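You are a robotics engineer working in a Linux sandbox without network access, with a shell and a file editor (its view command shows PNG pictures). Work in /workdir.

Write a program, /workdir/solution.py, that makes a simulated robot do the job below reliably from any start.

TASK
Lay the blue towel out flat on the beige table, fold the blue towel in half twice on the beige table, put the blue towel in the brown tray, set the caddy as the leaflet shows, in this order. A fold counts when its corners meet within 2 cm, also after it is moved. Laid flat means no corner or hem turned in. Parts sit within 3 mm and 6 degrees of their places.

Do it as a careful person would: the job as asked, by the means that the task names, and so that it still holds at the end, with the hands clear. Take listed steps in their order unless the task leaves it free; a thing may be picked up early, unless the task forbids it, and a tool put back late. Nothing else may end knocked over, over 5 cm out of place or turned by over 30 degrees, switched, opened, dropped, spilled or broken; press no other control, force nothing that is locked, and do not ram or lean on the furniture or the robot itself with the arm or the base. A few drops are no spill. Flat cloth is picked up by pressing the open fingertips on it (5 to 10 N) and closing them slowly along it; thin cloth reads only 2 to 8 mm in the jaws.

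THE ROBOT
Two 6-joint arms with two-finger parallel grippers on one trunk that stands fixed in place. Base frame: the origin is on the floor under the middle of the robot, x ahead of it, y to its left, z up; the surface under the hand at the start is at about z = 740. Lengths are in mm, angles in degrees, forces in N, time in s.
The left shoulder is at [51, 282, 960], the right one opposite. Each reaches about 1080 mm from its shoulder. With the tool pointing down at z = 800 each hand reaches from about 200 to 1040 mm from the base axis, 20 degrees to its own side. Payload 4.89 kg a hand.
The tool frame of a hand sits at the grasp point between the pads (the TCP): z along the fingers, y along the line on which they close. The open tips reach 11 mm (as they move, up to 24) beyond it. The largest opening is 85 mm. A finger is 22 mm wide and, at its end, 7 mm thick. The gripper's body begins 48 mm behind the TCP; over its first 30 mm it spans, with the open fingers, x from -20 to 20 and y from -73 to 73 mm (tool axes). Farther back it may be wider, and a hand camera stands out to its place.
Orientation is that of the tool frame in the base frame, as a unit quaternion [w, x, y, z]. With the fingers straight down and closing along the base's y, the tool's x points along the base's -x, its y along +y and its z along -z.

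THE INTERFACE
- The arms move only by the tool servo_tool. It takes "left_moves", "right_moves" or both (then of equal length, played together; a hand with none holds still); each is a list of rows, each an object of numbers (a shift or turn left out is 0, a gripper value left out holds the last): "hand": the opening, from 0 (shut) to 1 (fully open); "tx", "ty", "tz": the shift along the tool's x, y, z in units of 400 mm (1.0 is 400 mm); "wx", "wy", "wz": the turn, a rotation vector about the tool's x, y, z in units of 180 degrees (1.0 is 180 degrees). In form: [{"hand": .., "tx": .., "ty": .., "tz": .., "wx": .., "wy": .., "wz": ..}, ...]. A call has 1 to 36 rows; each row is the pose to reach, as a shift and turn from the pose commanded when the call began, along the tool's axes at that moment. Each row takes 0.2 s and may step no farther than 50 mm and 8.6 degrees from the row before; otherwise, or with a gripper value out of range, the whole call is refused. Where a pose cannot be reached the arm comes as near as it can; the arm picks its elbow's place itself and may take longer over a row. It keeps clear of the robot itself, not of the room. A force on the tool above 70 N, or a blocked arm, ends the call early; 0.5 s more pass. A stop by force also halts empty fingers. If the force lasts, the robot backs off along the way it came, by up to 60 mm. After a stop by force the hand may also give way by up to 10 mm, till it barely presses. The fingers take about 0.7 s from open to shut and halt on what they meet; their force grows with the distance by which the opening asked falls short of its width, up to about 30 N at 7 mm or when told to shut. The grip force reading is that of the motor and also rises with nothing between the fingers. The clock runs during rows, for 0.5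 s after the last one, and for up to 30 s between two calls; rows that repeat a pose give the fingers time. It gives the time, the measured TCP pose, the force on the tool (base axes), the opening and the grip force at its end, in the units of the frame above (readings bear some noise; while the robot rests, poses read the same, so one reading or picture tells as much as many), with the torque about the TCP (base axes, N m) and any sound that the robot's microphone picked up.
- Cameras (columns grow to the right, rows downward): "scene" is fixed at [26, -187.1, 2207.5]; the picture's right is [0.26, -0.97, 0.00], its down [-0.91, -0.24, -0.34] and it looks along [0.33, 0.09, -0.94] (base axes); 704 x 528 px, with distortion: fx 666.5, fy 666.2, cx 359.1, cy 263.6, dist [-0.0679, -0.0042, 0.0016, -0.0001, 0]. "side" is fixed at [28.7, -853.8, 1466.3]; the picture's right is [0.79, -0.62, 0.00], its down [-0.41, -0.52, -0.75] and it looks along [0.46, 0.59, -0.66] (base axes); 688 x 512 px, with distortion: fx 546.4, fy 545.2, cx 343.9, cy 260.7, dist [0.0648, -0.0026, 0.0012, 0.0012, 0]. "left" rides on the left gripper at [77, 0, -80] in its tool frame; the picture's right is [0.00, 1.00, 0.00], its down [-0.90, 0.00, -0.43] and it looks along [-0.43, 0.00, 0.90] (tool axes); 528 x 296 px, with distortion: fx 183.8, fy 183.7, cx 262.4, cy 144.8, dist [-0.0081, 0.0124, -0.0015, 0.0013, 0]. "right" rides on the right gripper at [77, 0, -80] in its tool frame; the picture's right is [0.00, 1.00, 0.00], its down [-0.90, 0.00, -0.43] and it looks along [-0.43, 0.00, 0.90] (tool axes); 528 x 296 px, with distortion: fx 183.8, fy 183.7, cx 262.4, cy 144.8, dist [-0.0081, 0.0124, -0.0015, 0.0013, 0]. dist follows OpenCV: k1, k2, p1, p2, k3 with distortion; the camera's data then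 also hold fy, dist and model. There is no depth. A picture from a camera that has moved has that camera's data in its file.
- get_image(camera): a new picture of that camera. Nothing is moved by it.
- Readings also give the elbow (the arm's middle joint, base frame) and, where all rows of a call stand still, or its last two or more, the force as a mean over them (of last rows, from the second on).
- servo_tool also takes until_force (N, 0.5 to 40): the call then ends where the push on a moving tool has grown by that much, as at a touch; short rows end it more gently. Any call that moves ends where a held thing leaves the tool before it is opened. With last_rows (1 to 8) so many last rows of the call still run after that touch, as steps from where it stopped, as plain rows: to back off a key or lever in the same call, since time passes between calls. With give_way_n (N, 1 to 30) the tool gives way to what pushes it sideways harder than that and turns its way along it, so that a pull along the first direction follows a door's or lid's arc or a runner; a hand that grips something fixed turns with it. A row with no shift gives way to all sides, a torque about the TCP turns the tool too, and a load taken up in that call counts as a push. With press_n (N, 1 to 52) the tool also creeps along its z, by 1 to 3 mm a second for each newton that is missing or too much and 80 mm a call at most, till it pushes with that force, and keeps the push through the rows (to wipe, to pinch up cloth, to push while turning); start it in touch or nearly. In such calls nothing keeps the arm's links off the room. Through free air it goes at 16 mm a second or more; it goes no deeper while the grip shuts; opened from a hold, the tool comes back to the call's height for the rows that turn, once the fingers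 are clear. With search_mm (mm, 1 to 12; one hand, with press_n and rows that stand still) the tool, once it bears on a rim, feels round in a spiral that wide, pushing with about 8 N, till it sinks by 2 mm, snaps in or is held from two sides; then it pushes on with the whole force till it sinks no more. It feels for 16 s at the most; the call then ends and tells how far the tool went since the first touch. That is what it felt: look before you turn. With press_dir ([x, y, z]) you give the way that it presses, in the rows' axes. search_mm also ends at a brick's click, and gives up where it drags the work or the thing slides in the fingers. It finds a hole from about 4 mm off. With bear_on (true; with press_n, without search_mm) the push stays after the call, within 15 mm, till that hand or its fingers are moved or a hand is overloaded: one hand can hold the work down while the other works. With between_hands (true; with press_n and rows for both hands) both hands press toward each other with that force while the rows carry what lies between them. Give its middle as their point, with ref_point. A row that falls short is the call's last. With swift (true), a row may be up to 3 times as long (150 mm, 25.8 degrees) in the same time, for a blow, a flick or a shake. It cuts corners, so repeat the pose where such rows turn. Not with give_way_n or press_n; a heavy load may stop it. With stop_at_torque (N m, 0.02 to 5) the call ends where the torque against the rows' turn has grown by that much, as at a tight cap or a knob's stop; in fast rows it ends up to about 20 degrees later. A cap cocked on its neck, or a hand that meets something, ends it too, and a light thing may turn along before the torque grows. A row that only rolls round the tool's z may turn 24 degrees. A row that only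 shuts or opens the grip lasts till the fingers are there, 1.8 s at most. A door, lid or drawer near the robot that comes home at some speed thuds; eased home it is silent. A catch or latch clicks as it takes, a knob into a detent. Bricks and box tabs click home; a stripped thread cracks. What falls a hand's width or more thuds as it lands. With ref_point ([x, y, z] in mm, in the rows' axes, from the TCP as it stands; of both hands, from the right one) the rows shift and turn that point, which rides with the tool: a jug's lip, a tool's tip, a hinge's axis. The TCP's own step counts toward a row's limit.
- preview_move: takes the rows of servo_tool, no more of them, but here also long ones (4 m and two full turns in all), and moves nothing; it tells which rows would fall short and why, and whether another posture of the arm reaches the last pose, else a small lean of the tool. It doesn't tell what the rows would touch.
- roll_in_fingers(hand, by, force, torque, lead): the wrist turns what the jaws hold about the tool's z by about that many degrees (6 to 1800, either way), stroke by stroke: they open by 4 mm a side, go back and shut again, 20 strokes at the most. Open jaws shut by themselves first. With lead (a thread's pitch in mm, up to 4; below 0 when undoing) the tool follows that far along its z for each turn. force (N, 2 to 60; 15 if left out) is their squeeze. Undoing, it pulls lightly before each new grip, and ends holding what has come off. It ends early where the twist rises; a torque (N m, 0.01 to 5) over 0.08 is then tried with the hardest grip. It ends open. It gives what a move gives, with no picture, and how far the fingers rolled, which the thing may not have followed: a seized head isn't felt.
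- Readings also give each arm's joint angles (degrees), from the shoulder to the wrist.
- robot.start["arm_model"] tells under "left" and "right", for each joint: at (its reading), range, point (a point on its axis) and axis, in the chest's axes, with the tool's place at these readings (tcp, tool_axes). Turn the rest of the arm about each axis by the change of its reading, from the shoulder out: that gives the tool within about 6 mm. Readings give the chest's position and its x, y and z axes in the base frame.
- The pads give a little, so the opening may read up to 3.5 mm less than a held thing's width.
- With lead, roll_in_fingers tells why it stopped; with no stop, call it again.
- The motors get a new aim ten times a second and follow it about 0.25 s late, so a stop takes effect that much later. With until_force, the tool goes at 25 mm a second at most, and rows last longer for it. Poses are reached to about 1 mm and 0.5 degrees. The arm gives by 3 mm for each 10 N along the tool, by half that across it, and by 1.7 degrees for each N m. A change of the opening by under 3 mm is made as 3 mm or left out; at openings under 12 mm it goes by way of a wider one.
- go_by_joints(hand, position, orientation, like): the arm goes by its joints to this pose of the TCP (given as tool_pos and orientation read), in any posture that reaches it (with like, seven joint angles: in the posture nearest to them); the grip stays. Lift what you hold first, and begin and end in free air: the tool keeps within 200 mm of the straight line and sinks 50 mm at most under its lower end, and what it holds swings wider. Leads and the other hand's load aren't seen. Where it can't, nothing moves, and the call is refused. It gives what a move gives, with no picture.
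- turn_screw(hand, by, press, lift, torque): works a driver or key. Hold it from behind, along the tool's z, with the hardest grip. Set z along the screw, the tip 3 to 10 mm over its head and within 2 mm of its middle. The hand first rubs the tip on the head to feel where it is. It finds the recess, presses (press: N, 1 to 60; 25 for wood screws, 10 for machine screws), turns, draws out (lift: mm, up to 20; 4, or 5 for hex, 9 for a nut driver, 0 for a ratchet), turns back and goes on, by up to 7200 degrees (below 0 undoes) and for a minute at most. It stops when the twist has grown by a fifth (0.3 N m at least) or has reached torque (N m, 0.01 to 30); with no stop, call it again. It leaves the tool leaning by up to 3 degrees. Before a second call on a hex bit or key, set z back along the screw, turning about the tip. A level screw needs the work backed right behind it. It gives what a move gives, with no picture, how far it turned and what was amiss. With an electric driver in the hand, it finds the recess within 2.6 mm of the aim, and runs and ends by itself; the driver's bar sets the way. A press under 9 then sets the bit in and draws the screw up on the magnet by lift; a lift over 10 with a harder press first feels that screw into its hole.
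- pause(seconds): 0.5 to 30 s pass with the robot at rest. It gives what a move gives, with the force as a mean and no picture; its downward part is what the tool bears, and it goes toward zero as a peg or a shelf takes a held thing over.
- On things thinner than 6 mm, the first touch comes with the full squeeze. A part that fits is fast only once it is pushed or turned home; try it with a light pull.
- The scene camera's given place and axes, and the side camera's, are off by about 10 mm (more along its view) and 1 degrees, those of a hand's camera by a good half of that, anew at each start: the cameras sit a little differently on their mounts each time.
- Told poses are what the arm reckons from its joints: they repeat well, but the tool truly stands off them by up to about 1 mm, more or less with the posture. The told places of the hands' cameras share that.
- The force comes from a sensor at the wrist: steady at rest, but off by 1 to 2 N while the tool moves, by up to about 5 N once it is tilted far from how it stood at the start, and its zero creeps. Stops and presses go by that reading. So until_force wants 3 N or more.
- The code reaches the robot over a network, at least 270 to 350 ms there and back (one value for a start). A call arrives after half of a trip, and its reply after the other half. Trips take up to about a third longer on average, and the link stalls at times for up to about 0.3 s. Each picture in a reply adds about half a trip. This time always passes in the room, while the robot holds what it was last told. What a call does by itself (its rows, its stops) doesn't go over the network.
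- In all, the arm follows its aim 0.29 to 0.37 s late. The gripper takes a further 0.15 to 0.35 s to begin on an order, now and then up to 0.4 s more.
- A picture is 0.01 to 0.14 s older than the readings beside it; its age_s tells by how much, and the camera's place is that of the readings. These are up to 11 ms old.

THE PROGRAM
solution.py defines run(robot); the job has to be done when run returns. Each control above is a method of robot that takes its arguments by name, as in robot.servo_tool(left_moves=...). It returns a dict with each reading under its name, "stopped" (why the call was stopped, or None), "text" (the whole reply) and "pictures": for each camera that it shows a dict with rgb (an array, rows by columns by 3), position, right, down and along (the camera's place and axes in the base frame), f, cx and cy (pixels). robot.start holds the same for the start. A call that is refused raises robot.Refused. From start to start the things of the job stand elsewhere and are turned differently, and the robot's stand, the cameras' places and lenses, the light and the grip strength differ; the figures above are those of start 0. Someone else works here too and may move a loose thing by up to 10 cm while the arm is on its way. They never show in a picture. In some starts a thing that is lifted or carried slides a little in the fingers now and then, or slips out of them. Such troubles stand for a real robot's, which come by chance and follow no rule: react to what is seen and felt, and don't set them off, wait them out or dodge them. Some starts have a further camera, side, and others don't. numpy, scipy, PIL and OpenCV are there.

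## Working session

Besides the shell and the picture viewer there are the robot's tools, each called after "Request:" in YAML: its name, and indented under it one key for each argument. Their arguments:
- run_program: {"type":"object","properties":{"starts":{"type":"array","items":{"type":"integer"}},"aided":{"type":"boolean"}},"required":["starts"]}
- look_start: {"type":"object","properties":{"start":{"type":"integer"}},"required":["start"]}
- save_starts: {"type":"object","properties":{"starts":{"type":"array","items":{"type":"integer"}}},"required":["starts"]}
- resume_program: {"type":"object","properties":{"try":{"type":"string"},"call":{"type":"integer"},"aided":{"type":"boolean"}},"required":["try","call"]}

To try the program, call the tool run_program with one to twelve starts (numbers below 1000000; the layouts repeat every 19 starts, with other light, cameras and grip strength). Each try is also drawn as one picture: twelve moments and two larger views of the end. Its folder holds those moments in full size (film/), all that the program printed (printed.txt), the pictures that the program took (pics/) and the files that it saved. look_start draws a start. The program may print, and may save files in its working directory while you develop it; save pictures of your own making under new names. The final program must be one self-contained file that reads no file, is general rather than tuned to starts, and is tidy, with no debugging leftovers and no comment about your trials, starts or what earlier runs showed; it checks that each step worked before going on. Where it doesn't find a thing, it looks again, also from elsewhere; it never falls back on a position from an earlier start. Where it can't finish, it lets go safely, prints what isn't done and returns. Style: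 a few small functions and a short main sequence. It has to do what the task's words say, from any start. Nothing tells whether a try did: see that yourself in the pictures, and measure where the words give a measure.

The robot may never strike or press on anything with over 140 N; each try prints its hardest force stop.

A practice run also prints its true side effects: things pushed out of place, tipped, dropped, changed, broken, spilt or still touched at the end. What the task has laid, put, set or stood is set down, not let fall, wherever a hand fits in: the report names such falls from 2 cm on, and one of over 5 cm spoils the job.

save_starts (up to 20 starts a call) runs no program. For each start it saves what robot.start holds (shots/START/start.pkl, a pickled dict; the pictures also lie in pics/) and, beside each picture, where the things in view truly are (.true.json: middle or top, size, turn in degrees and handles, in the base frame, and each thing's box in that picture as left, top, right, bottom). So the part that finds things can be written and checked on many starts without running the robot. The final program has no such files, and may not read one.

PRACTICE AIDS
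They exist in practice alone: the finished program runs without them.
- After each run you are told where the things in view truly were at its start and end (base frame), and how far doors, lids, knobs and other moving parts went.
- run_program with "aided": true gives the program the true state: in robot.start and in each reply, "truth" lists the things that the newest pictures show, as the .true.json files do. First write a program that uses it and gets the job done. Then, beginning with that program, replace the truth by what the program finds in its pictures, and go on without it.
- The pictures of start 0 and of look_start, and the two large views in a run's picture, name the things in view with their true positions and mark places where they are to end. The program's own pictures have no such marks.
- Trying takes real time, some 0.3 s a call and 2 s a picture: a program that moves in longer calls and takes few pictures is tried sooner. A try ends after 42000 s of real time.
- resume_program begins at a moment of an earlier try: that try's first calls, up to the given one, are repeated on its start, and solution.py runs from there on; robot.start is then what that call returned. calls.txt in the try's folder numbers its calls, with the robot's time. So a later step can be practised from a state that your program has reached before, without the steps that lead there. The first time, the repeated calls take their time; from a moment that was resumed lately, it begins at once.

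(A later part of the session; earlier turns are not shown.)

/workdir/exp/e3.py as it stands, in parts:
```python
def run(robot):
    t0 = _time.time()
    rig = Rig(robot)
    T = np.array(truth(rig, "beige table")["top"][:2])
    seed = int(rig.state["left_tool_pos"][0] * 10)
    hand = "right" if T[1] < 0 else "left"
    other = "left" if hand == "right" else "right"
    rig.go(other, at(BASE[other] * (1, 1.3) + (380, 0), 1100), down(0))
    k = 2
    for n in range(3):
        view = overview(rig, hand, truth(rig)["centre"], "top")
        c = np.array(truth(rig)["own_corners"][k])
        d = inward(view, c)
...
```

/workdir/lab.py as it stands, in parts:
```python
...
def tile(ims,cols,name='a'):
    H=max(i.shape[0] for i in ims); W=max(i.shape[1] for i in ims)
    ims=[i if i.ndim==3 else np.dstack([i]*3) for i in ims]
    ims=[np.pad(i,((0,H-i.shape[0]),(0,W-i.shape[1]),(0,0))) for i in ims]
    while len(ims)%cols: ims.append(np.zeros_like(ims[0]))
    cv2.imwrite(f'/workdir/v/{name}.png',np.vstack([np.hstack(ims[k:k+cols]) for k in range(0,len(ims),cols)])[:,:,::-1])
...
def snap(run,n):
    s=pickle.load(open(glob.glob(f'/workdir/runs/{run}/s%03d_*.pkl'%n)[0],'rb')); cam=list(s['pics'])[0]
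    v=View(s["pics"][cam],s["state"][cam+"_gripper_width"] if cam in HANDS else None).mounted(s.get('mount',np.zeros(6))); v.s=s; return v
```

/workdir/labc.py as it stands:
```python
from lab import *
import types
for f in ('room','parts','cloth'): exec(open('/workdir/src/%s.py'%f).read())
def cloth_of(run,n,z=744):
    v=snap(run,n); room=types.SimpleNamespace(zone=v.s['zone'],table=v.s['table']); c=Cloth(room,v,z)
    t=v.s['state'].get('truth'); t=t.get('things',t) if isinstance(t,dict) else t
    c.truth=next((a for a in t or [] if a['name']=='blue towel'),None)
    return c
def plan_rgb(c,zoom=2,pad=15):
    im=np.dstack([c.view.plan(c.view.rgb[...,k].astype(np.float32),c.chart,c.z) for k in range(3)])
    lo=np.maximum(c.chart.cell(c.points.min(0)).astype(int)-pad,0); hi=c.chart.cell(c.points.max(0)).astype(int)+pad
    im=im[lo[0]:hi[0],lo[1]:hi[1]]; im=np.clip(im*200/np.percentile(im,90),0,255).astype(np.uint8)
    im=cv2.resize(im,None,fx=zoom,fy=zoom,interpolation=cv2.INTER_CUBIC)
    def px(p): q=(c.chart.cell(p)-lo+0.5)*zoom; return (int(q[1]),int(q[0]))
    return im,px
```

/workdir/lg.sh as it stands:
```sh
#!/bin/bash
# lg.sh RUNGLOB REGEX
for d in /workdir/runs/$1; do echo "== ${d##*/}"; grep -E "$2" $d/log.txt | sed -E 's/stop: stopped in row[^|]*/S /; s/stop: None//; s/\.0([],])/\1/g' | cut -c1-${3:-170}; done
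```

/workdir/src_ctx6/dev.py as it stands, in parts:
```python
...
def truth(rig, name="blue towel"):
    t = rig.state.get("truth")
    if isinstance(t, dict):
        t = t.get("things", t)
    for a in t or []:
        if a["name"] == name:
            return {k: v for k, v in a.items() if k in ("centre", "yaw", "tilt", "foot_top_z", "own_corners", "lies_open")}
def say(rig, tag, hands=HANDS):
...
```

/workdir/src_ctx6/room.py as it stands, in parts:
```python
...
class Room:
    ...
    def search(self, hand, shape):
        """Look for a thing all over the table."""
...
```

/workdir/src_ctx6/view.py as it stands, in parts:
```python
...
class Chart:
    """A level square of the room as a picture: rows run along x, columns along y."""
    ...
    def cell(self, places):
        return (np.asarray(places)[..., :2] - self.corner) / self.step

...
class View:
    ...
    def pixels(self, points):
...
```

```bash
cd /workdir; cat > su.py <<'E'
# su.py RUNGLOB : one token per event
import sys,glob,re,numpy as np
for d in sorted(glob.glob('runs/'+sys.argv[1])):
    out=[]
    for l in open(d+'/log.txt'):
        w=l.split()
        if not w: continue
        if w[0]=='ROUND': out.append('\n  R'+w[1][2:]+':')
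        elif w[0]=='FLAT?': out.append('[%s]'%re.search(r'\]\s+(\d\.\d\d)',l).group(1))
        elif w[0]=='TIP': out.append('peel' if w[1]=='peel' else 'tip')
        elif w[0]=='TRAILING': out.append('tr%s'%w[-1].split('.')[0])
        elif w[0]=='taut': out.append('T'+w[1])
        elif w[0]=='TROUBLE': out.append('!'+'_'.join(w[2:5])+'!')
        elif w[0]=='VARIANT': out.append('v'+w[2])
        elif w[0]=='SHORT': out.append('s%s:%s'%(w[1],re.search(r'length (\S+)',l).group(1)))
        elif w[0]=='STOWED': out.append('STOWED')
        elif w[0]=='CRASH': out.append('CRASH')
        elif w[0]=='LOOK' and w[2]=='seetowel' and '(' in l:
            c=np.array(re.findall(r'\((-?\d+),(-?\d+),(\d+)\)',l),float)
            if len(c)==4:
                D=np.linalg.norm(c[:,None,:2]-c[None,:,:2],axis=-1)
                if D.max()<70: out.append('<<%d>>'%D.max())
                else:
                    for a,b in (((0,1),(2,3)),((0,3),(1,2))):
                        if max(D[a],D[b])<50: out.append('<%d,%d>'%(D[a],D[b]))
    print(d.split('/')[-1],' '.join(out))
E
python3 su.py '027_*'
```

```text
027_start38 
  R142: [0.31] tip tr289 T543 [0.45] T418 [1.02] s1:137.0 s1:140.5 <17,8> v15 s2:239.0 !right_arm_fell! 
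  R571: <20,37> [0.52] peel tr245 T520 [0.61] T494 [0.59] tip tr222 T534 [0.57] T403 [1.02] s1:139.5 s1:137.0 <10,19> v15 s2:235.0 !right_arm_fell! 
  R917: [0.50] peel tr244 T524 [0.53] T381
027_start39 
  R105: [0.27] tip tr281 T529 [0.62] T509 [0.58] tip trNone [0.59] tip !right_arm_fell! !right_arm_fell! !right_arm_fell! [0.59] tip !right_arm_fell! !right_arm_fell! [0.59] tip tr287 T542 [0.48] T422 [0.92] T434 [1.02] s1:139.5 s1:141.5 <13,13> v-35 s2:233.0 s2:231.5 s2:226.5 <<16>> v-30 !right_arm_fell! !right_arm_fell! !right_arm_fell! 
  R638: !right_arm_fell! [0.29] peel tr301 T516 [0.60] T396 [1.00] T401 [1.01] T409 [0.82] tip tr251 T426 !towel_is_not! [0.71] tip tr298 T535
027_start41 
  R115: [0.28] tip tr251 T526 [0.55] T379 [0.70] tip tr243 T514 [0.58] T410 [1.02] s1:134.0 s1:130.5 s1:139.5 s1:138.5 <6,9> v15 s2:240.0 !right_arm_fell! 
  R666: <42,9> [0.54] peel !towel_slipped_out! [0.49] peel tr291 T443 [0.67] T391 [0.68] tip tr151 [0.49] tip tr227 T520 [0.31] T442 [0.63] tip tr296 T513
027_start42 
  R135: [0.29] tip tr161 [0.42] tip tr262 T514 [0.62] T468 [0.55] tip tr270 T504 [0.55] T386 [1.00] s1:135.0 s1:132.0 s1:139.0 s1:139.0 <17,14> v-35 s2:233.0 s2:229.0 s2:225.0 <<22>> v-30 <<22>> STOWED 
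  R778: <<22>> [0.31] peel !towel_is_not! <<38>> <<38>> [0.23] peel tr148 [0.46] tip tr270 T499 [0.59] T488
027_start43 
  R138: [0.30] tip tr251 T500 [0.64] tip tr292 T518 [0.62] T402 [0.97] T376 [0.73] tip tr225 T484 [0.61] T412 [0.83] T429 [0.94] T417 [1.00] T421 [1.01] tip tr293 T525 !towel_could_not! 
  R898: [0.53] tip trNone [0.64] tr132 !towel_slipped_out!
027_start45 
  R143: [0.26] tip tr264 T516 [0.62] tip tr198 [0.43] tip tr251 T508 [0.56] T414 [1.03] s1:131.5 s1:139.5 s1:138.5 s1:142.5 s1:140.0 s1:143.0 s1:141.0 s1:142.0 <9,4> v-35 s2:233.0 s2:229.0 s2:230.0 s2:232.0 s2:221.0 <<18>> !is_no_room! 
  R842: <<18>> <<18>> [0.27] peel tr236 T401 [0.50] T414 [1.03] s1:140.0 s1:145.5 s1:140.5 s1:143.0 s1:140.0 s1:143.0 s1:140.0 s1:143.0 s1:139.5 s1:142.0 <11,4> v-35 s2:236.0 s2:230.0 s2:229.0 s2:231.0 s2:231.0 <<19>> !is_no_room! 
  R1148:
027_start46 
  R114: [0.26] tip tr215 T463 [0.47] !right_arm_fell! [0.48] tip tr229 T504 [0.57] T484 [0.53] tip tr242 T530 [0.61] T396 [0.87] !fingers_catch_no! [0.87] !fingers_catch_no! [0.88] !fingers_catch_no! [0.88] !fingers_catch_no! !towel_could_not! 
  R1004:
027_start49 
  R139: [0.25] tip tr250 T481 [0.56] T395 [1.02] s1:136.5 s1:142.5 s1:138.0 s1:142.0 <13,4> v-35 s2:229.0 s2:229.0 s2:230.0 s2:228.5 s2:228.0 <<21>> v-30 <<16>> STOWED 
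  R633: <<16>> [0.31] peel tr9 !towel_slipped_out! <<69>> <<69>> [0.25] tip tr179 [0.39] tip tr288 T554 [0.49] T398 [1.01] T405 [1.02] s1:128.5 s1:144.0 s1:137.5 s1:144.5 s1:139.5 s1:142.5 s1:140.5 s1:140.5 <8,8> v-35 s2:230.5 s2:229.0 s2:228.5 s2:227.0 s2:228.5 <<18>> v-30 <<29>> STOWED 
  R1114:
027_start50 
  R110: [0.28] tip tr298 T552 [0.58] T428 [1.00] T418 [1.03] s1:137.0 s1:142.0 <18,16> v15 s2:239.0 !right_arm_fell! 
  R603: <6,35> [0.53] peel tr240 T405 <33,23> [0.49] T377 [0.96] T407 [1.02] s1:137.5 s1:134.5 s1:140.0 s1:139.5 <4,13> v-35 s2:233.5 s2:233.5 s2:233.5 s2:236.5 s2:239.5 <<19>> !is_no_room! 
  R944: <<19>> <<19>> [0.27] peel !towel_is_not!
027_start52 
  R136: [0.33] tip tr253 T436 [0.70] T403 [1.01] s1:141.0 s1:139.0 <19,9> v-35 s2:238.0 s2:229.0 s2:234.5 s2:223.0 <<27>> !is_no_room! 
  R562: <<27>> [0.28] peel tr206 [0.40] tip trNone [0.35] tip tr245 T518 [0.59] T409 [0.98] tip tr257 T520 [0.44] T517 [0.45] tip tr241 T484 [0.58] !fingers_catch_no!
027_start53 
  R140: [0.29] tip tr179 [0.35] tip tr187 [0.39] tip tr250 T517 [0.36] T488 [0.38] tip tr280 T494 [0.62] T387 [0.93] !right_arm_fell! [0.94] !right_arm_fell! [0.95] !right_arm_fell! [0.97] !right_arm_fell! !towel_could_not! 
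  R776: [0.98] !right_arm_fell! [0.99] !right_arm_fell! [1.00] !right_arm_fell! [1.01] !right_arm_fell! [1.01] s1:139.5 s1:139.0 <12,21> v15 s2:243.0 !right_arm_fell! 
  R1006:
027_start56 
  R136: [0.30] tip tr87 [0.44] tip tr201 <48,32> [0.53] tip tr275 T520 [0.47] T409 [0.38] tip tr189 [0.34] tip tr188 [0.47] tip tr287 T540 [0.51] T398 [0.41] tip tr204 [0.41] tip tr246 T499 !towel_could_not! 
  R846: [0.76] T405 [1.01] s1:139.0 s1:140.0 <19,8> v15 s2:235.0 !left_arm_fell! 
  R1002:
```

```bash
cd /workdir; cat > pk.py <<'E'
# pk.py RUNGLOB : true corners after each fold, relative to the lowest corner
import sys,glob,re,numpy as np
for d in sorted(glob.glob('runs/'+sys.argv[1])):
    last=''
    for l in open(d+'/log.txt'):
        w=l.split()
        if not w: continue
        if w[0]=='SHORT': last='f'+w[1]
        if w[0]=='PEEK' and w[2]=='hung': last='tray'
        if w[0]=='TROUBLE': last=''
        if w[0]=='LOOK' and w[2]=='seetowel' and '(' in l and last:
            c=np.array(re.findall(r'\((-?\d+),(-?\d+),(\d+)\)',l),int)
            if last=='f1':
                D=np.linalg.norm(c[:,None,:2]-c[None,:,:2],axis=-1)
                prs=((0,1),(2,3)) if D[0,1]<D[0,3] else ((0,3),(1,2))
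                prs=sorted(prs,key=lambda p:c[p[0],1]); s=''
                for p in prs:
                    a,b=sorted(p,key=lambda k:c[k,2]); s+=' %d>%d (%3d,%3d) z%d,%d |'%(a,b,*(c[b]-c[a])[:2],c[a,2]-740,c[b,2]-740)
                print(d[-2:],w[4],'f1  ',s)
            else:
                o=np.argsort(c[:,2]); print(d[-2:],w[4],last.ljust(4),c[o[0]][:2],*['%d(%3d,%3d)z%d'%(k,*(c[k]-c[o[0]])[:2],c[k,2]-740) for k in o], '%.0f'%np.linalg.norm(c[:,None,:2]-c[None,:,:2],axis=-1).max())
            last=''
E
python3 pk.py '02[67]_*'
```

```text
23 t=357.4 f1    3>2 (-14, 13) z3,11 | 0>1 (  6,  7) z4,4 |
23 t=417.4 f2   [366 535] 0(  0,  0)z3 1(  6,  9)z5 2(  1, 14)z10 3(  9,  6)z31 14
23 t=465.3 tray [614 -11] 0(  0,  0)z8 1( 10, -3)z11 2( 12,  1)z16 3(  8, -6)z34 12
38 t=328.4 f1    3>2 (  1, -8) z3,14 | 0>1 (-13,-12) z3,6 |
38 t=866.8 f1    0>1 (  5, -9) z4,23 | 3>2 (-13,-15) z7,12 |
39 t=539.3 f1    1>0 (  8,-11) z11,19 | 2>3 ( -7,-11) z3,12 |
39 t=596.9 f2   [ 621 -262] 1(  0,  0)z4 0(  6, -8)z10 3(  1,-16)z19 2(  4, -6)z22 16
41 t=435.8 f1    1>0 ( -3, -6) z3,8 | 2>3 ( -3, -9) z5,23 |
42 t=471.5 f1    0>1 ( -9, 15) z3,21 | 2>3 ( -3,-14) z9,10 |
42 t=529.2 f2   [338 506] 3(  0,  0)z6 2(  4, 14)z7 1(  7, 16)z12 0( 17, 14)z22 22
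42 t=577.0 tray [626 -18] 2(  0,  0)z8 3(-19,  9)z11 1( -2,  0)z15 0( -3, -7)z24 23
45 t=470.8 f1    2>3 (  2, -4) z4,21 | 1>0 ( -7, -6) z3,17 |
45 t=553.9 f2   [ 520 -287] 2(  0,  0)z3 3(  1, -5)z8 0(  0,-18)z15 1(  3, -6)z37 18
45 t=1051.9 f1    1>0 (  5,-10) z7,18 | 2>3 ( -4,  1) z3,8 |
45 t=1136.0 f2   [ 470 -298] 1(  0,  0)z4 0(  4, -7)z9 3( -1,-17)z16 2(  1,  2)z21 19
49 t=342.6 f1    3>2 (  0, -4) z3,8 | 0>1 ( -5,-12) z3,7 |
49 t=423.4 f2   [ 407 -261] 3(  0,  0)z3 2(  0, -4)z8 1(  2,-14)z18 0( 11,  6)z29 22
49 t=461.5 tray [ 668 -495] 3(  0,  0)z8 2(  5,  3)z12 1(  7,  1)z24 0( -9,  1)z32 16
49 t=990.8 f1    1>0 ( -8, -2) z3,15 | 2>3 (  1, -8) z5,22 |
49 t=1072.6 f2   [ 395 -257] 1(  0,  0)z3 0( -9, -1)z10 3( -6,-13)z16 2( -4,  5)z24 18
49 t=1111.2 tray [ 675 -472] 1(  0,  0)z8 0(  4,-15)z10 3(  4,-20)z14 2(-14,-26)z20 30
50 t=361.0 f1    3>2 (  3,-16) z3,18 | 0>1 (-10,-16) z4,17 |
50 t=850.0 f1    3>2 ( -6,-12) z3,12 | 0>1 ( -4, -2) z3,18 |
50 t=933.7 f2   [ 613 -402] 3(  0,  0)z3 2( -5,-11)z13 1( -3,-15)z31 0( -1,  4)z31 19
52 t=316.4 f1    3>2 (  2, -9) z3,16 | 0>1 ( -7,-18) z6,17 |
52 t=387.3 f2   [ 294 -525] 3(  0,  0)z3 2(  0, -6)z8 1(  2,-27)z16 0(  9, -4)z32 27
53 t=957.6 f1    1>0 (  4,-12) z3,4 | 2>3 (-17,-13) z3,12 |
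56 t=952.7 f1    1>0 (-15, 13) z7,16 | 2>3 (  4,  8) z3,20 |
```

```bash
cd /workdir; ./lg.sh '027_start49' 'LOOK|PEEK|^shut|^low|^touch' 150 | sed -n '/seetowel.*t=2[5-9]/,/t=47/p' | head -50
```

```text
LOOK 40 seetowel right t=273.7 ('(420,177,743) (688,164,751) (689,-276,743) (415,-277,743)', 0.98)
LOOK 41 pinch left t=278.2
touch 0.3 t=283.1 S | l [678, 136.5, 761.9] F [-0.4, 0.2, 2.3] w 54.4 g 0.5
shut t=292.2  | l [659.5, 136.5, 776] F [-0.3, 0.1, -0.7] w 5.3 g 22.4
PEEK 42 shut left t=292.2 ('(422,177,743) (660,149,773) (691,-272,743) (415,-277,743)', 0.96)
LOOK 43 pinch right t=296.6
touch 1.0 t=301.3 S | r [675.9, -248.9, 762.6] F [1.1, -1.5, 1.7] w 54.4 g 0.1
shut t=309.8  | r [656.7, -249, 777.3] F [0.7, -0.3, -0.9] w 6.0 g 9.5
PEEK 44 shut right t=315.8 ('(420,176,743) (660,149,773) (653,-267,764) (423,-278,743)', 0.93)
LOOK 45 shortfall left t=319.9
LOOK 46 shortfall right t=319.9
LOOK 47 shortfall left t=325.6
LOOK 48 shortfall right t=325.6
low 15 t=328.3  | l [462.7, 134.9, 779.4] F [-1, -2, -0.1] w 4.8 g 22.8 | r [455.1, -264.7, 779.4] F [1.3, 1.2, 0.2] w 4.8 g 22.8
PEEK 49 low right t=328.3 ('(420,176,743) (462,147,777) (450,-284,766) (411,-278,743)', 0.51)
PEEK 50 opened right t=331.4 ('(417,176,743) (412,164,747) (408,-278,748) (408,-274,743)', 0.51)
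LOOK 51 seetowel right t=342.6 ('(417,176,743) (412,164,747) (408,-278,748) (408,-274,743)', 0.51)
LOOK 52 pinch right t=345.7
touch 1.2 t=350.7 S | r [460, 160.9, 763] F [0, -0.4, 0.2] w 61.2 g 0.7
shut t=355.4  | r [460.6, 142.3, 778.1] F [0.4, -0.1, -0.2] w 9.2 g 16.6
PEEK 53 shut right t=355.4 ('(426,140,760) (425,152,771) (408,-276,748) (409,-273,743)', 0.48)
LOOK 54 shortfall right t=362.7
LOOK 55 shortfall left t=365.5
LOOK 56 shortfall right t=374.0
LOOK 57 shortfall left t=375.8
LOOK 58 shortfall right t=385.7
LOOK 59 shortfall left t=387.6
LOOK 60 shortfall right t=397.4
LOOK 61 shortfall left t=399.2
LOOK 62 shortfall right t=409.1
LOOK 63 shortfall left t=411.0
low -35 t=412.8  | r [454.2, -246.9, 784.3] F [1.3, -0.1, 0.7] w 6.5 g 10.6
PEEK 64 low right t=412.8 ('(426,-226,780) (416,-230,786) (409,-267,748) (409,-263,743)', 0.26)
PEEK 65 opened right t=415.5 ('(421,-226,785) (414,-260,788) (408,-265,748) (408,-261,743)', 0.26)
LOOK 66 seetowel right t=423.4 ('(418,-255,769) (409,-275,758) (407,-265,748) (407,-261,743)', 0.27)
LOOK 67 locate right t=426.9
LOOK 68 pinch right t=430.0
touch 0.4 t=434.9 S | r [465.8, -256.1, 765.6] F [0.4, -0.5, 2] w 61.5 g 1.3
shut t=438.9  | r [465.2, -244.4, 781.8] F [0.9, 0, 0] w 13.6 g 21.5
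PEEK 69 shut right t=438.9 ('(420,-232,794) (415,-263,796) (420,-272,766) (422,-266,756)', 0.24)
PEEK 70 hung right t=445.5 ('(424,-485,1011) (432,-484,1023) (464,-494,1007) (464,-498,983)', 0.07)
low -30 t=451.9  | r [643.4, -441.8, 798.7] F [1.6, -0.1, 0.3] w 9.2 g 20.1
PEEK 71 low right t=451.9 ('(628,-490,810) (638,-487,816) (656,-489,784) (654,-492,772)', 0.24)
PEEK 72 opened right t=454.4 ('(614,-491,811) (648,-484,812) (655,-480,794) (648,-493,776)', 0.24)
LOOK 73 seetowel right t=461.5 ('(659,-494,772) (675,-494,764) (673,-492,752) (668,-495,748)', 0.27)
LOOK 74 putintray right t=464.6 ('(659,-494,772) (675,-494,764) (673,-492,752) (668,-495,748)', 0.27)
LOOK 75 locate left t=471.1
```

```bash
cd /workdir; python3 show.py 027_start49 left,right 53,64,65,66,68,69,70,71,72,74 2 700
```

```text
(no output)
```

View /workdir/v/a.png

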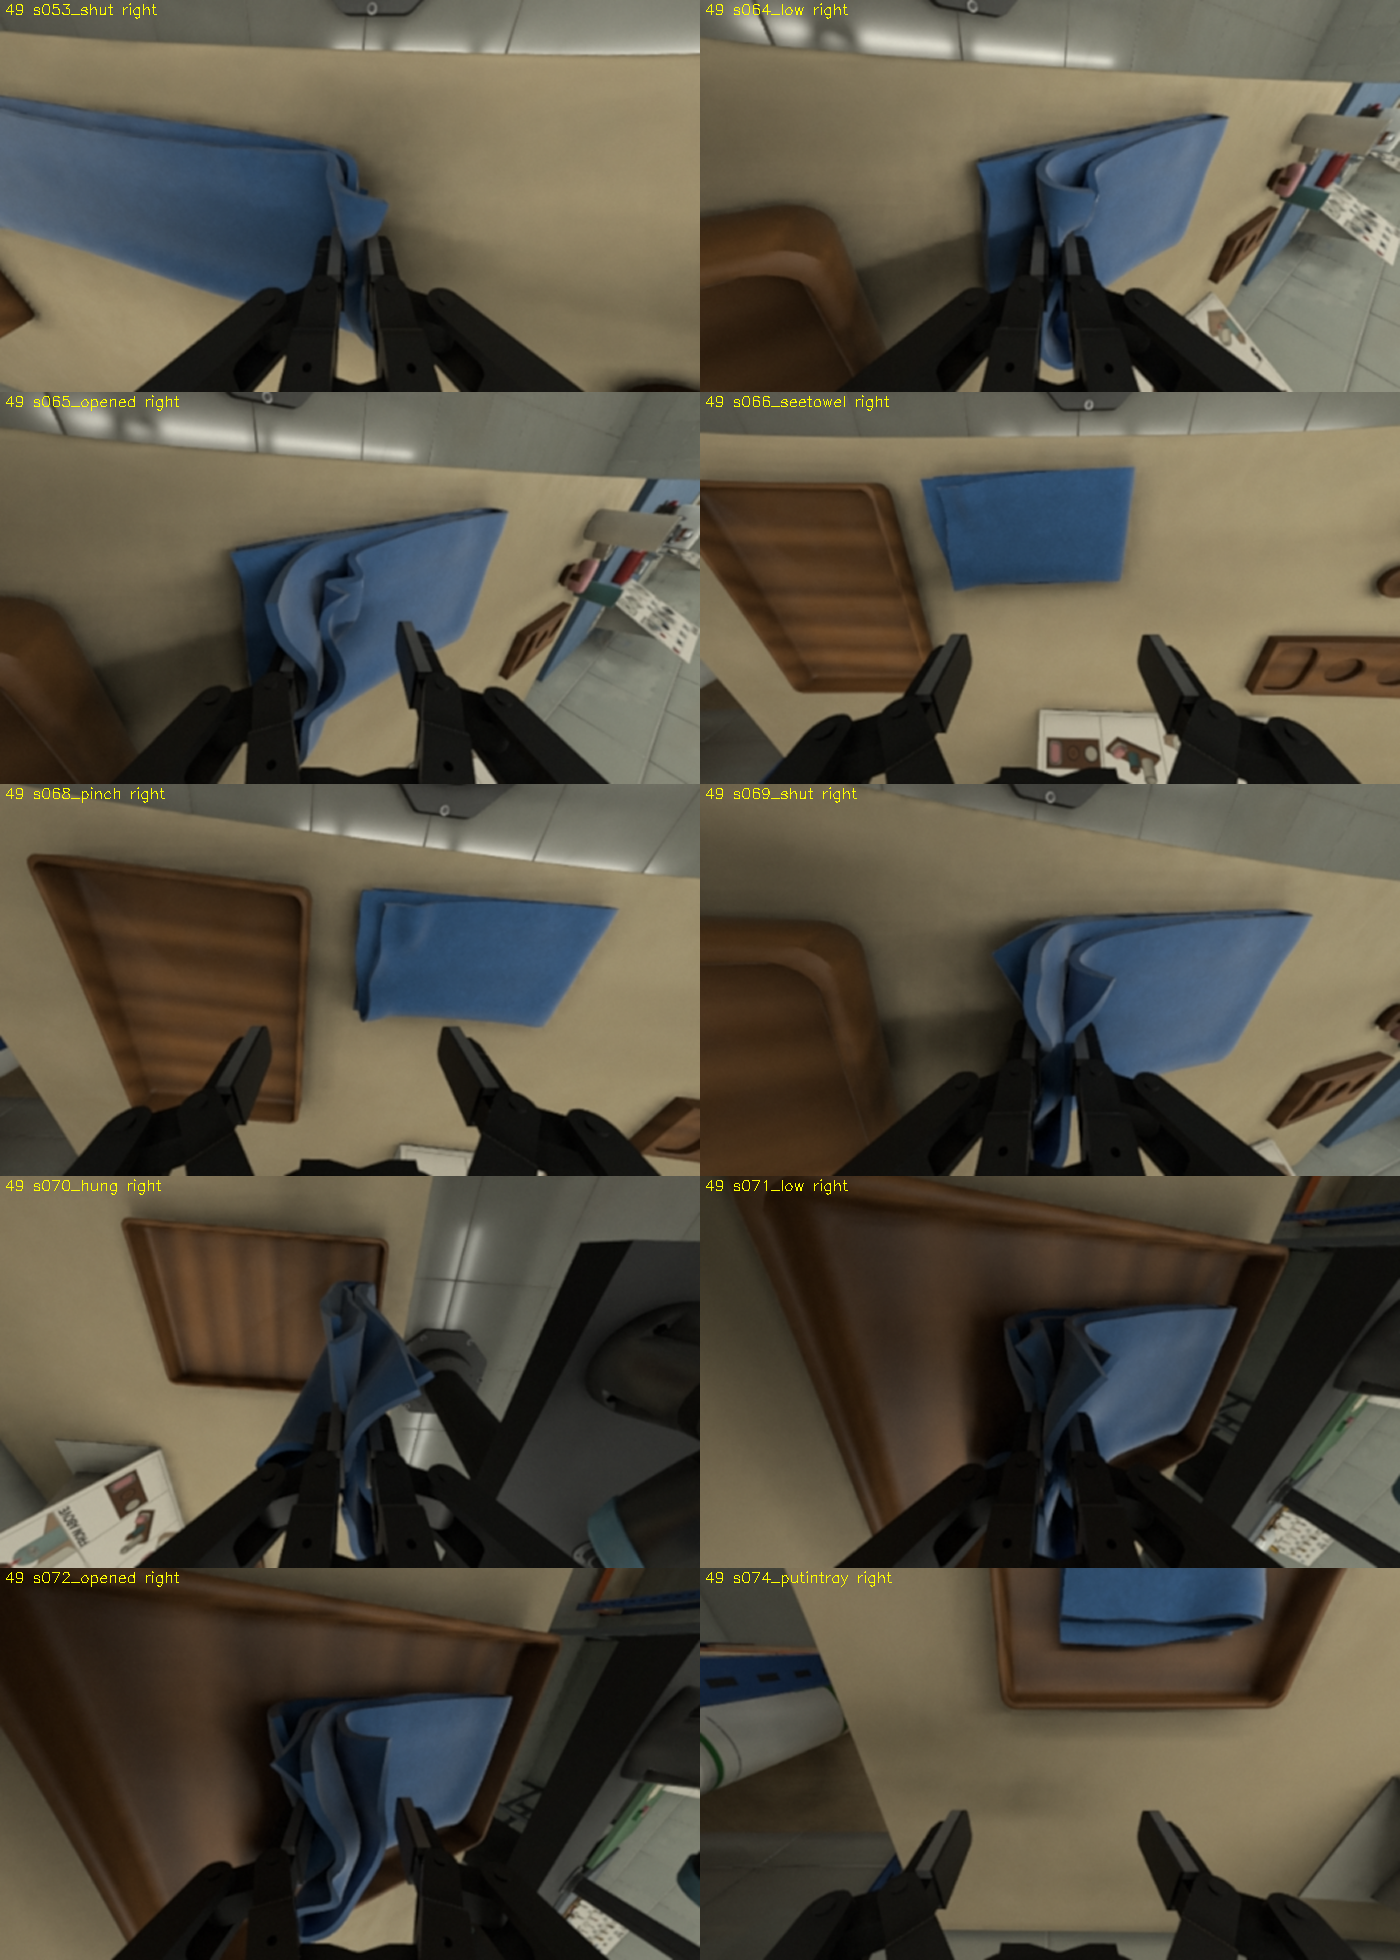

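```bash
cd /workdir; cat > seq.py <<'E'
# seq.py RUNGLOB KIND : plan views before/after each attempt of a kind (hem|tip), with true corners
import sys,re
from labc import *
kind=sys.argv[2]; lo,hi=float(sys.argv[3]),float(sys.argv[4]); first=int(sys.argv[5]) if len(sys.argv)>5 else 0
def plan(run,n,txt):
    c=cloth_of(run,n); ch=Chart(c.chart.corner+620,310,2.0)
    im=np.dstack([c.view.plan(c.view.rgb[...,k].astype(np.float32),ch,744) for k in range(3)])
    im=np.clip(im*190/np.percentile(im,90),0,255).astype(np.uint8)[45:-45].copy()
    for k,p in enumerate(c.truth['own_corners']):
        q=ch.cell(p); cv2.circle(im,(int(q[1]),int(q[0])-45),3,[(255,0,0),(0,255,0),(255,255,0),(255,0,255)][k],-1)
    cv2.putText(im,txt,(2,12),0,0.42,(255,255,255),1); return im
ims=[]
for d in sorted(glob.glob('runs/'+sys.argv[1])):
    run=d.split('/')[-1]; prev=None; ev=[]; n=None
    for l in open(d+'/log.txt'):
        w=l.split()
        if not w: continue
        if w[0]=='LOOK' and w[2]=='seetowel': n=int(w[1])
        if w[0] in('TIP','taut','TROUBLE','SHORT','TRAILING'): ev.append(w[0]+(w[1] if w[0]=='taut' else ''))
        if w[0]=='FLAT?':
            sp=float(re.search(r'\]\s+(\d\.\d\d)',l).group(1))
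            T=[int(e[4:]) for e in ev if e.startswith('taut')]
            k='tip' if 'TIP' in ev else 'hem'
            if prev and T and k==kind and lo<=sp<=hi and 'SHORT' not in ev:
                ims+=([plan(run,prev,'%s #%d'%(run[-2:],prev))] if kind=='hem' else [])+[plan(run,n,'%s #%d T%d %.2f'%(run[-2:],n,T[0],sp))]
            prev=n; ev=[]
print(len(ims)); tile(ims[first:first+36],6)
E
python3 seq.py '027_*' hem 0 0.9
```

```text
30
```

View /workdir/v/a.png

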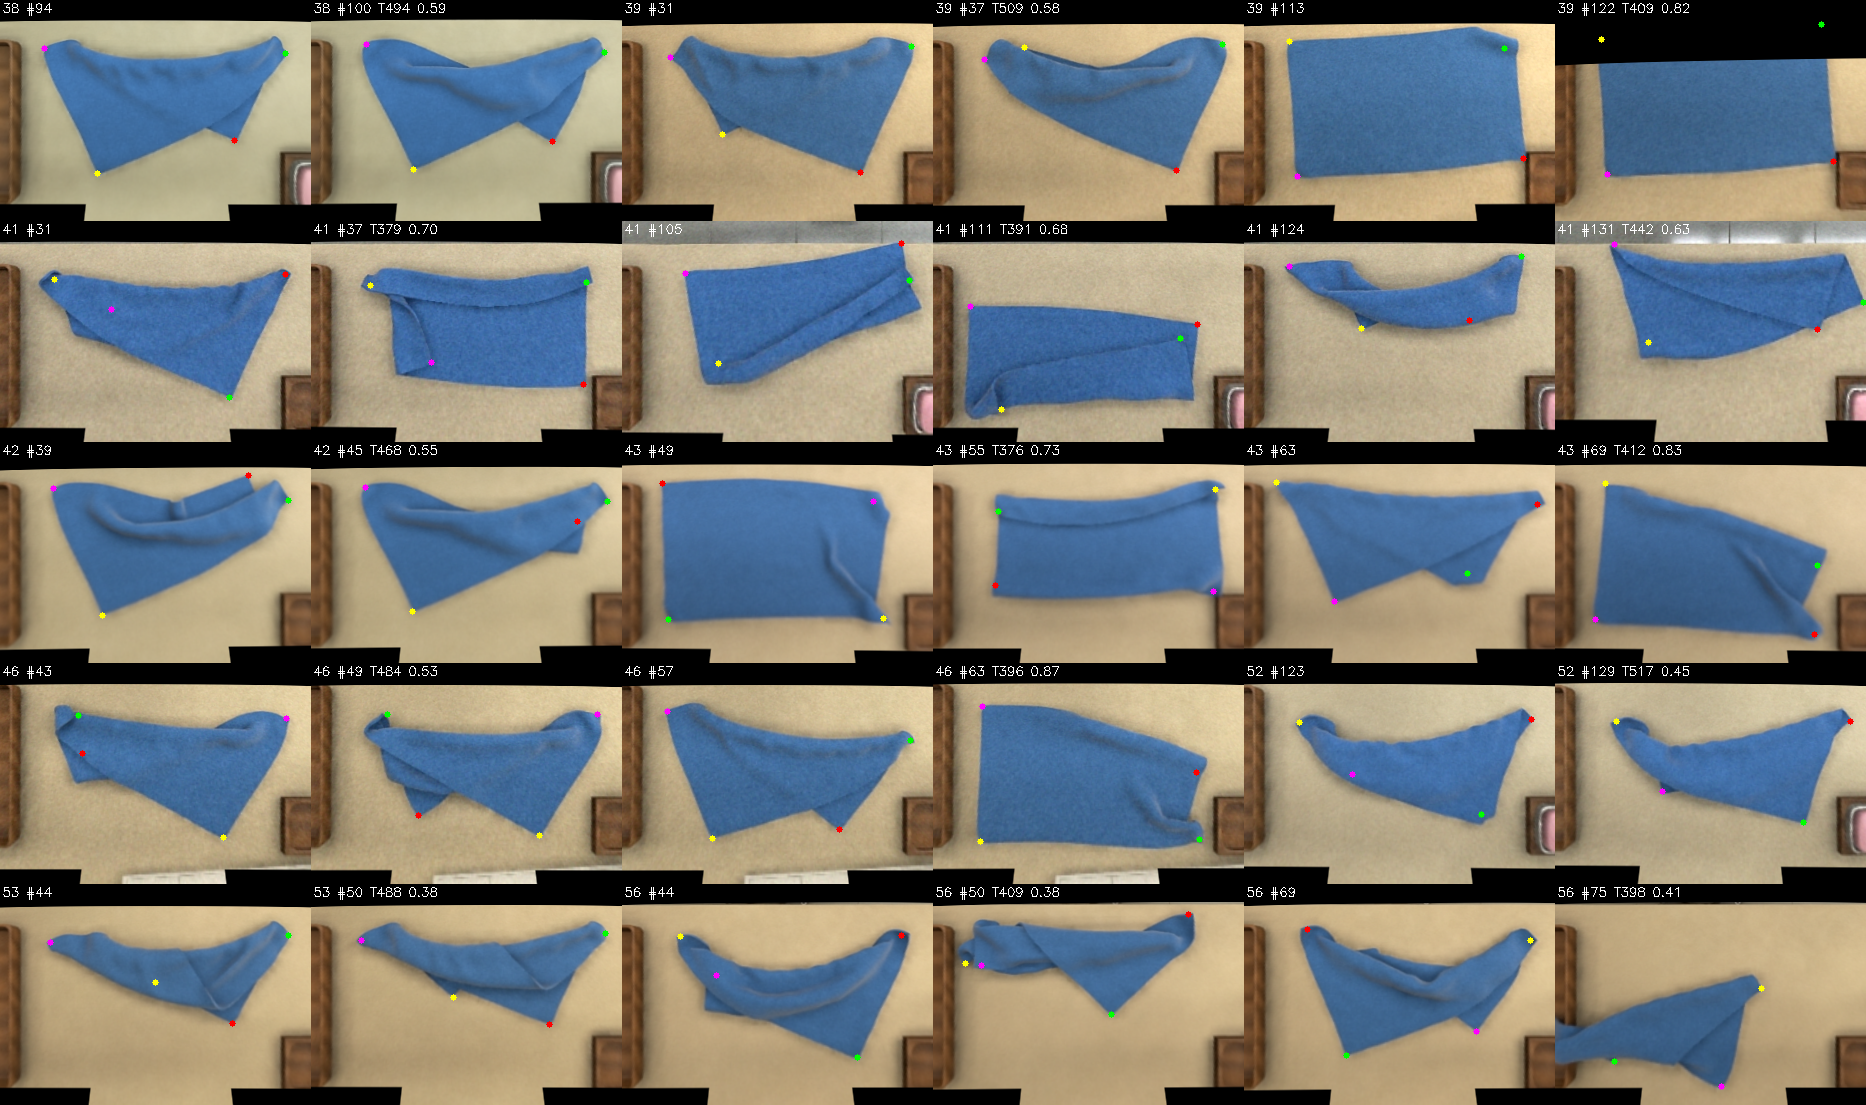

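```bash
cd /workdir; cat > hs.py <<'E'
import sys
from labc import *
ims=[]
for a in sys.argv[2:]:
    r,n=a.split(':'); run=sys.argv[1]+'_start'+r; n=int(n)
    for k in (n-4,n-2,n-1):
        v=snap(run,k); im=v.rgb.copy()
        if im.shape[0]>400:
            m=v.pixels((np.array(v.s['state']['left_tool_pos'])+v.s['state']['right_tool_pos'])/2-(0,0,110)).astype(int)
            im=np.pad(im,((200,200),(200,200),(0,0)))[m[1]+200-100:m[1]+200+100,m[0]+200-178:m[0]+200+178]
        im=cv2.resize(im,(470,264)); cv2.putText(im,'%s %d'%(r,k),(2,12),0,0.5,(255,255,0),1); ims.append(im)
tile(ims,3)
E
python3 hs.py 027 43:69 46:63 41:37 43:55 56:50 56:75
```

```text
Traceback (most recent call last):
  File "/workdir/hs.py", line 7, in <module>
    v=snap(run,k); im=v.rgb.copy()
  File "/workdir/lab.py", line 28, in snap
    s=pickle.load(open(glob.glob(f'/workdir/runs/{run}/s%03d_*.pkl'%n)[0],'rb')); cam=list(s['pics'])[0]
                       ~~~~~~~~~~~~~~~~~~~~~~~~~~~~~~~~~~~~~~~~~~~~~~~^^^
IndexError: list index out of range
```

View /workdir/v/a.png

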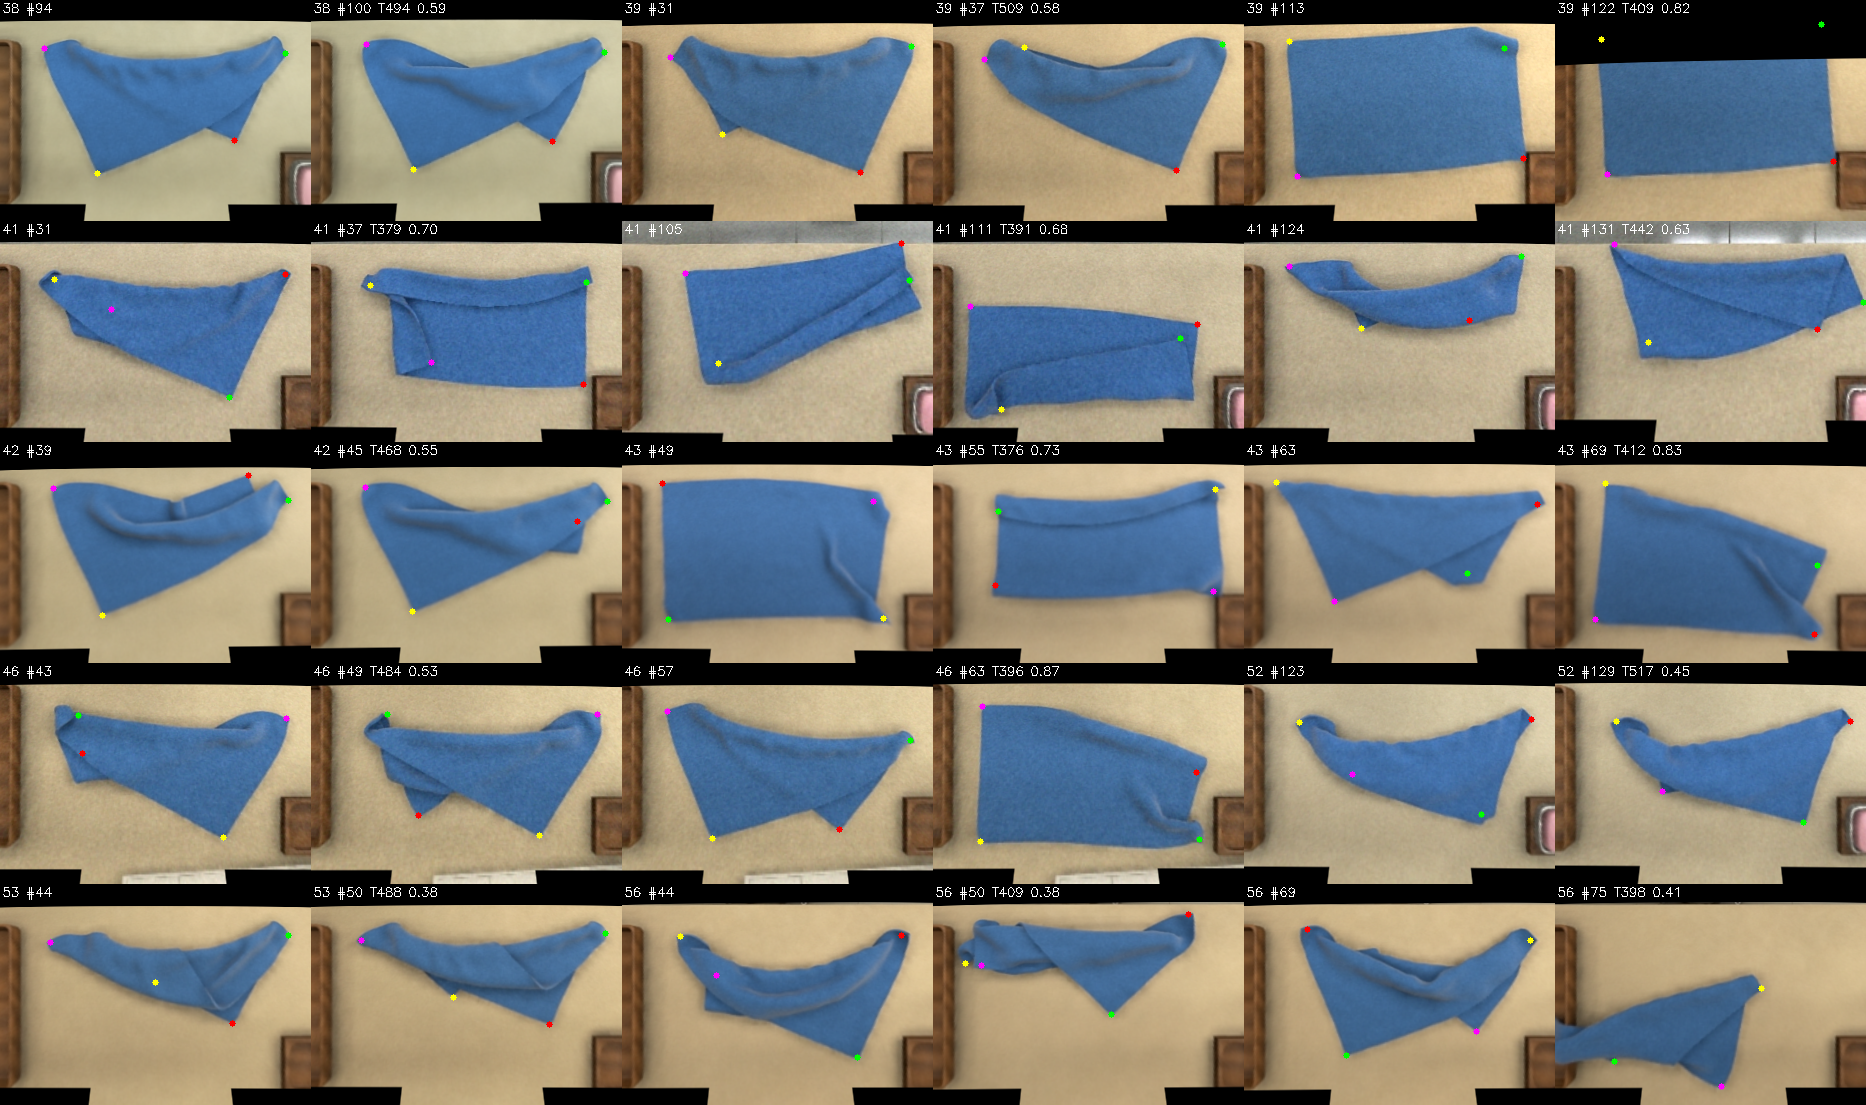

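```bash
cd /workdir; for r in 43 46 41 56; do ls runs/027_start$r | grep -E '^s0(3[2-7]|4[5-9]|5[0-9]|6[0-9]|7[0-5])' | tr '\n' ' ' | sed 's/.pkl//g'; echo; done; du -sh runs; df -h /workdir | tail -1; ls runs/027_start43 | grep -v '^s[0-9]'; ./lg.sh '027_start4[36]' 'PEEK (6[0-8]|5[89]) '
```

```text
s032_shut s033_taut s034_seetowel s035_seetowel s036_pinch s037_shut s045_shut s046_pinch s047_shut s048_taut s049_seetowel s050_pinch s051_shut s052_pinch s053_shut s054_taut s055_seetowel s056_pinch s057_shut s058_trailed s059_layfromtip s060_pinch s061_shut s063_seetowel s064_pinch s065_shut s066_pinch s067_shut s069_seetowel s070_pinch s071_shut s072_pinch s073_shut s075_seetowel 
s032_pinch s033_shut s034_pinch s035_seetowel s036_pinch s037_shut s045_shut s046_pinch s047_shut s049_seetowel s050_pinch s051_shut s053_layfromtip s054_pinch s055_shut s057_seetowel s058_pinch s059_shut s060_pinch s061_shut s063_seetowel s064_pinch s065_shut s066_pinch s067_shut s068_pinch s069_shut s070_pinch s071_shut s072_seetowel s073_pinch s074_shut s075_pinch 
s032_pinch s033_shut s034_pinch s035_shut s036_taut s037_seetowel s045_seetowel s046_pinch s047_shut s048_pinch s049_shut s051_seetowel s052_pinch s053_shut s054_pinch s055_shut s056_shortfall s057_shortfall s058_shortfall s059_shortfall s060_low s061_opened s062_seetowel s063_pinch s064_shut s065_shortfall s066_shortfall s067_locate s068_locate s069_pick s070_caddystands s071_locate s072_isseated s073_locate s074_pick s075_caddystands 
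s032_pinch s033_shut s034_trailed s035_layfromtip s036_seetowel s037_pinch s045_pinch s046_shut s047_pinch s048_shut s050_seetowel s051_pinch s052_shut s053_trailed s054_layfromtip s055_seetowel s056_pinch s057_shut s058_trailed s059_layfromtip s060_seetowel s061_seetowel s062_pinch s063_shut s064_trailed s065_layfromtip s066_pinch s067_shut s068_taut s069_seetowel s070_pinch s071_shut s072_pinch s073_shut s075_seetowel 
1.8G	runs
/dev/vda        252G  3.3G   78G   5% /
calls.txt
log.txt
printed.txt
solution.py
== 027_start43
PEEK 58 trailed side t=405.1 ('(659,-129,747) (695,-300,751) (667,-354,1092) (645,-291,880)', 0.25)
PEEK 61 shut left t=420.5 ('(643,-161,761) (695,-300,751) (667,-354,1092) (644,-289,881)', 0.24)
PEEK 62 taut side t=429.8 ('(700,140,1043) (706,-6,847) (713,-342,1065) (721,-243,870)', 0.24)
PEEK 65 shut left t=456.3 ('(599,128,765) (743,35,743) (560,-346,752) (798,-232,743)', 0.59)
PEEK 67 shut right t=469.1 ('(599,128,765) (743,35,743) (563,-347,755) (763,-217,754)', 0.59)
PEEK 68 taut side t=476.5 ('(721,94,1045) (721,103,853) (687,-331,808) (699,-310,1038)', 0.21)
== 027_start46
PEEK 59 shut left t=430.4 ('(548,-177,743) (383,-69,777) (568,-432,743) (314,-522,748)', 0.6)
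PEEK 61 shut right t=443.7 ('(548,-177,743) (383,-69,777) (534,-416,757) (317,-523,745)', 0.59)
PEEK 62 taut side t=450.8 ('(477,-77,839) (441,-104,1057) (438,-501,1040) (408,-516,804)', 0.18)
PEEK 65 shut left t=481.6 ('(442,-94,748) (574,-80,753) (575,-517,743) (302,-509,743)', 0.84)
PEEK 67 shut right t=493.5 ('(442,-94,748) (574,-80,753) (575,-517,743) (305,-509,746)', 0.84)
```

```bash
cd /workdir; python3 - <<'E'
import pickle
T=pickle.load(open('truth.pkl','rb'))
print(list(T[0].keys()))
for k in range(19):
    t=T[k]; tb=[v for n,v in t.items() if 'table' in n and abs(v['centre'][2]-370)<400 and 'beige' in n]
    lf=[v for n,v in t.items() if 'leaflet' in n][0]
    tr=t['towel tray']['centre']
    print(k,'T',round(tr[0]+160),round(tr[1]+380),'leaflet',[round(x) for x in lf['centre']],lf.get('size'),lf.get('yaw'), 'rel',round(lf['centre'][0]-tr[0]-160),round(lf['centre'][1]-tr[1]-380))
E
```

```text
['blue towel', 'beige table', 'brown tray', 'tooth mug', 'bud jar', 'jar lid', 'guest soap dish', 'pink guest soap', 'leaflet', 'basin caddy', 'towel tray']Traceback (most recent call last):
  File "<stdin>", line 5, in <module>
KeyError: 'centre'
```

View /workdir/start0/pics/000_side.png

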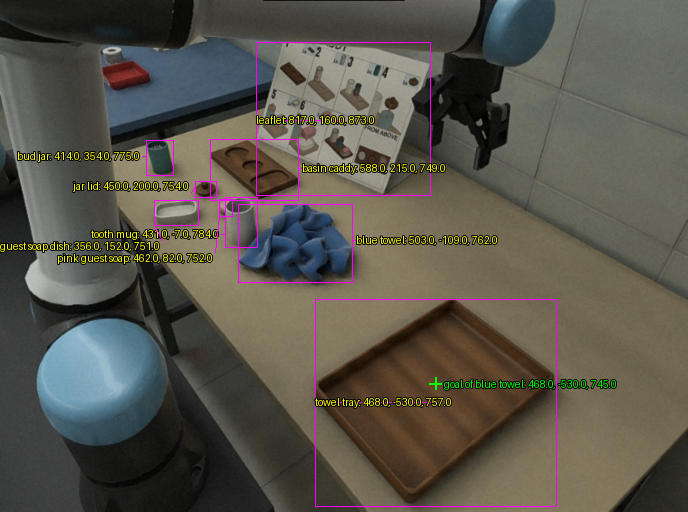

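```bash
cd /workdir; python3 - <<'E'
import pickle
T=pickle.load(open('truth.pkl','rb'))
print(T[0]['leaflet'])
for k in range(19):
    t=T[k]; lf=t['leaflet']; tr=t['towel tray']['centre']
    print(k,'T',round(tr[0]+160),round(tr[1]+380),'yaw',lf.get('yaw'), 'rel',round(lf['centre'][0]-tr[0]-160),round(lf['centre'][1]-tr[1]-380), 'front x',round(lf['centre'][0]-97))
E
```

```text
{'name': 'leaflet', 'centre': [817.0, 160.0, 873.0], 'size': [420.0, 193.0, 265.0], 'yaw': -77.0, 'tilt': 0, 'foot_top_z': [740.0, 1005.0], 'box': [100, 101, 345, 285]}
0 T 628 -150 yaw -77.0 rel 189 310 front x 720Traceback (most recent call last):
  File "<stdin>", line 5, in <module>
KeyError: 'leaflet'
```

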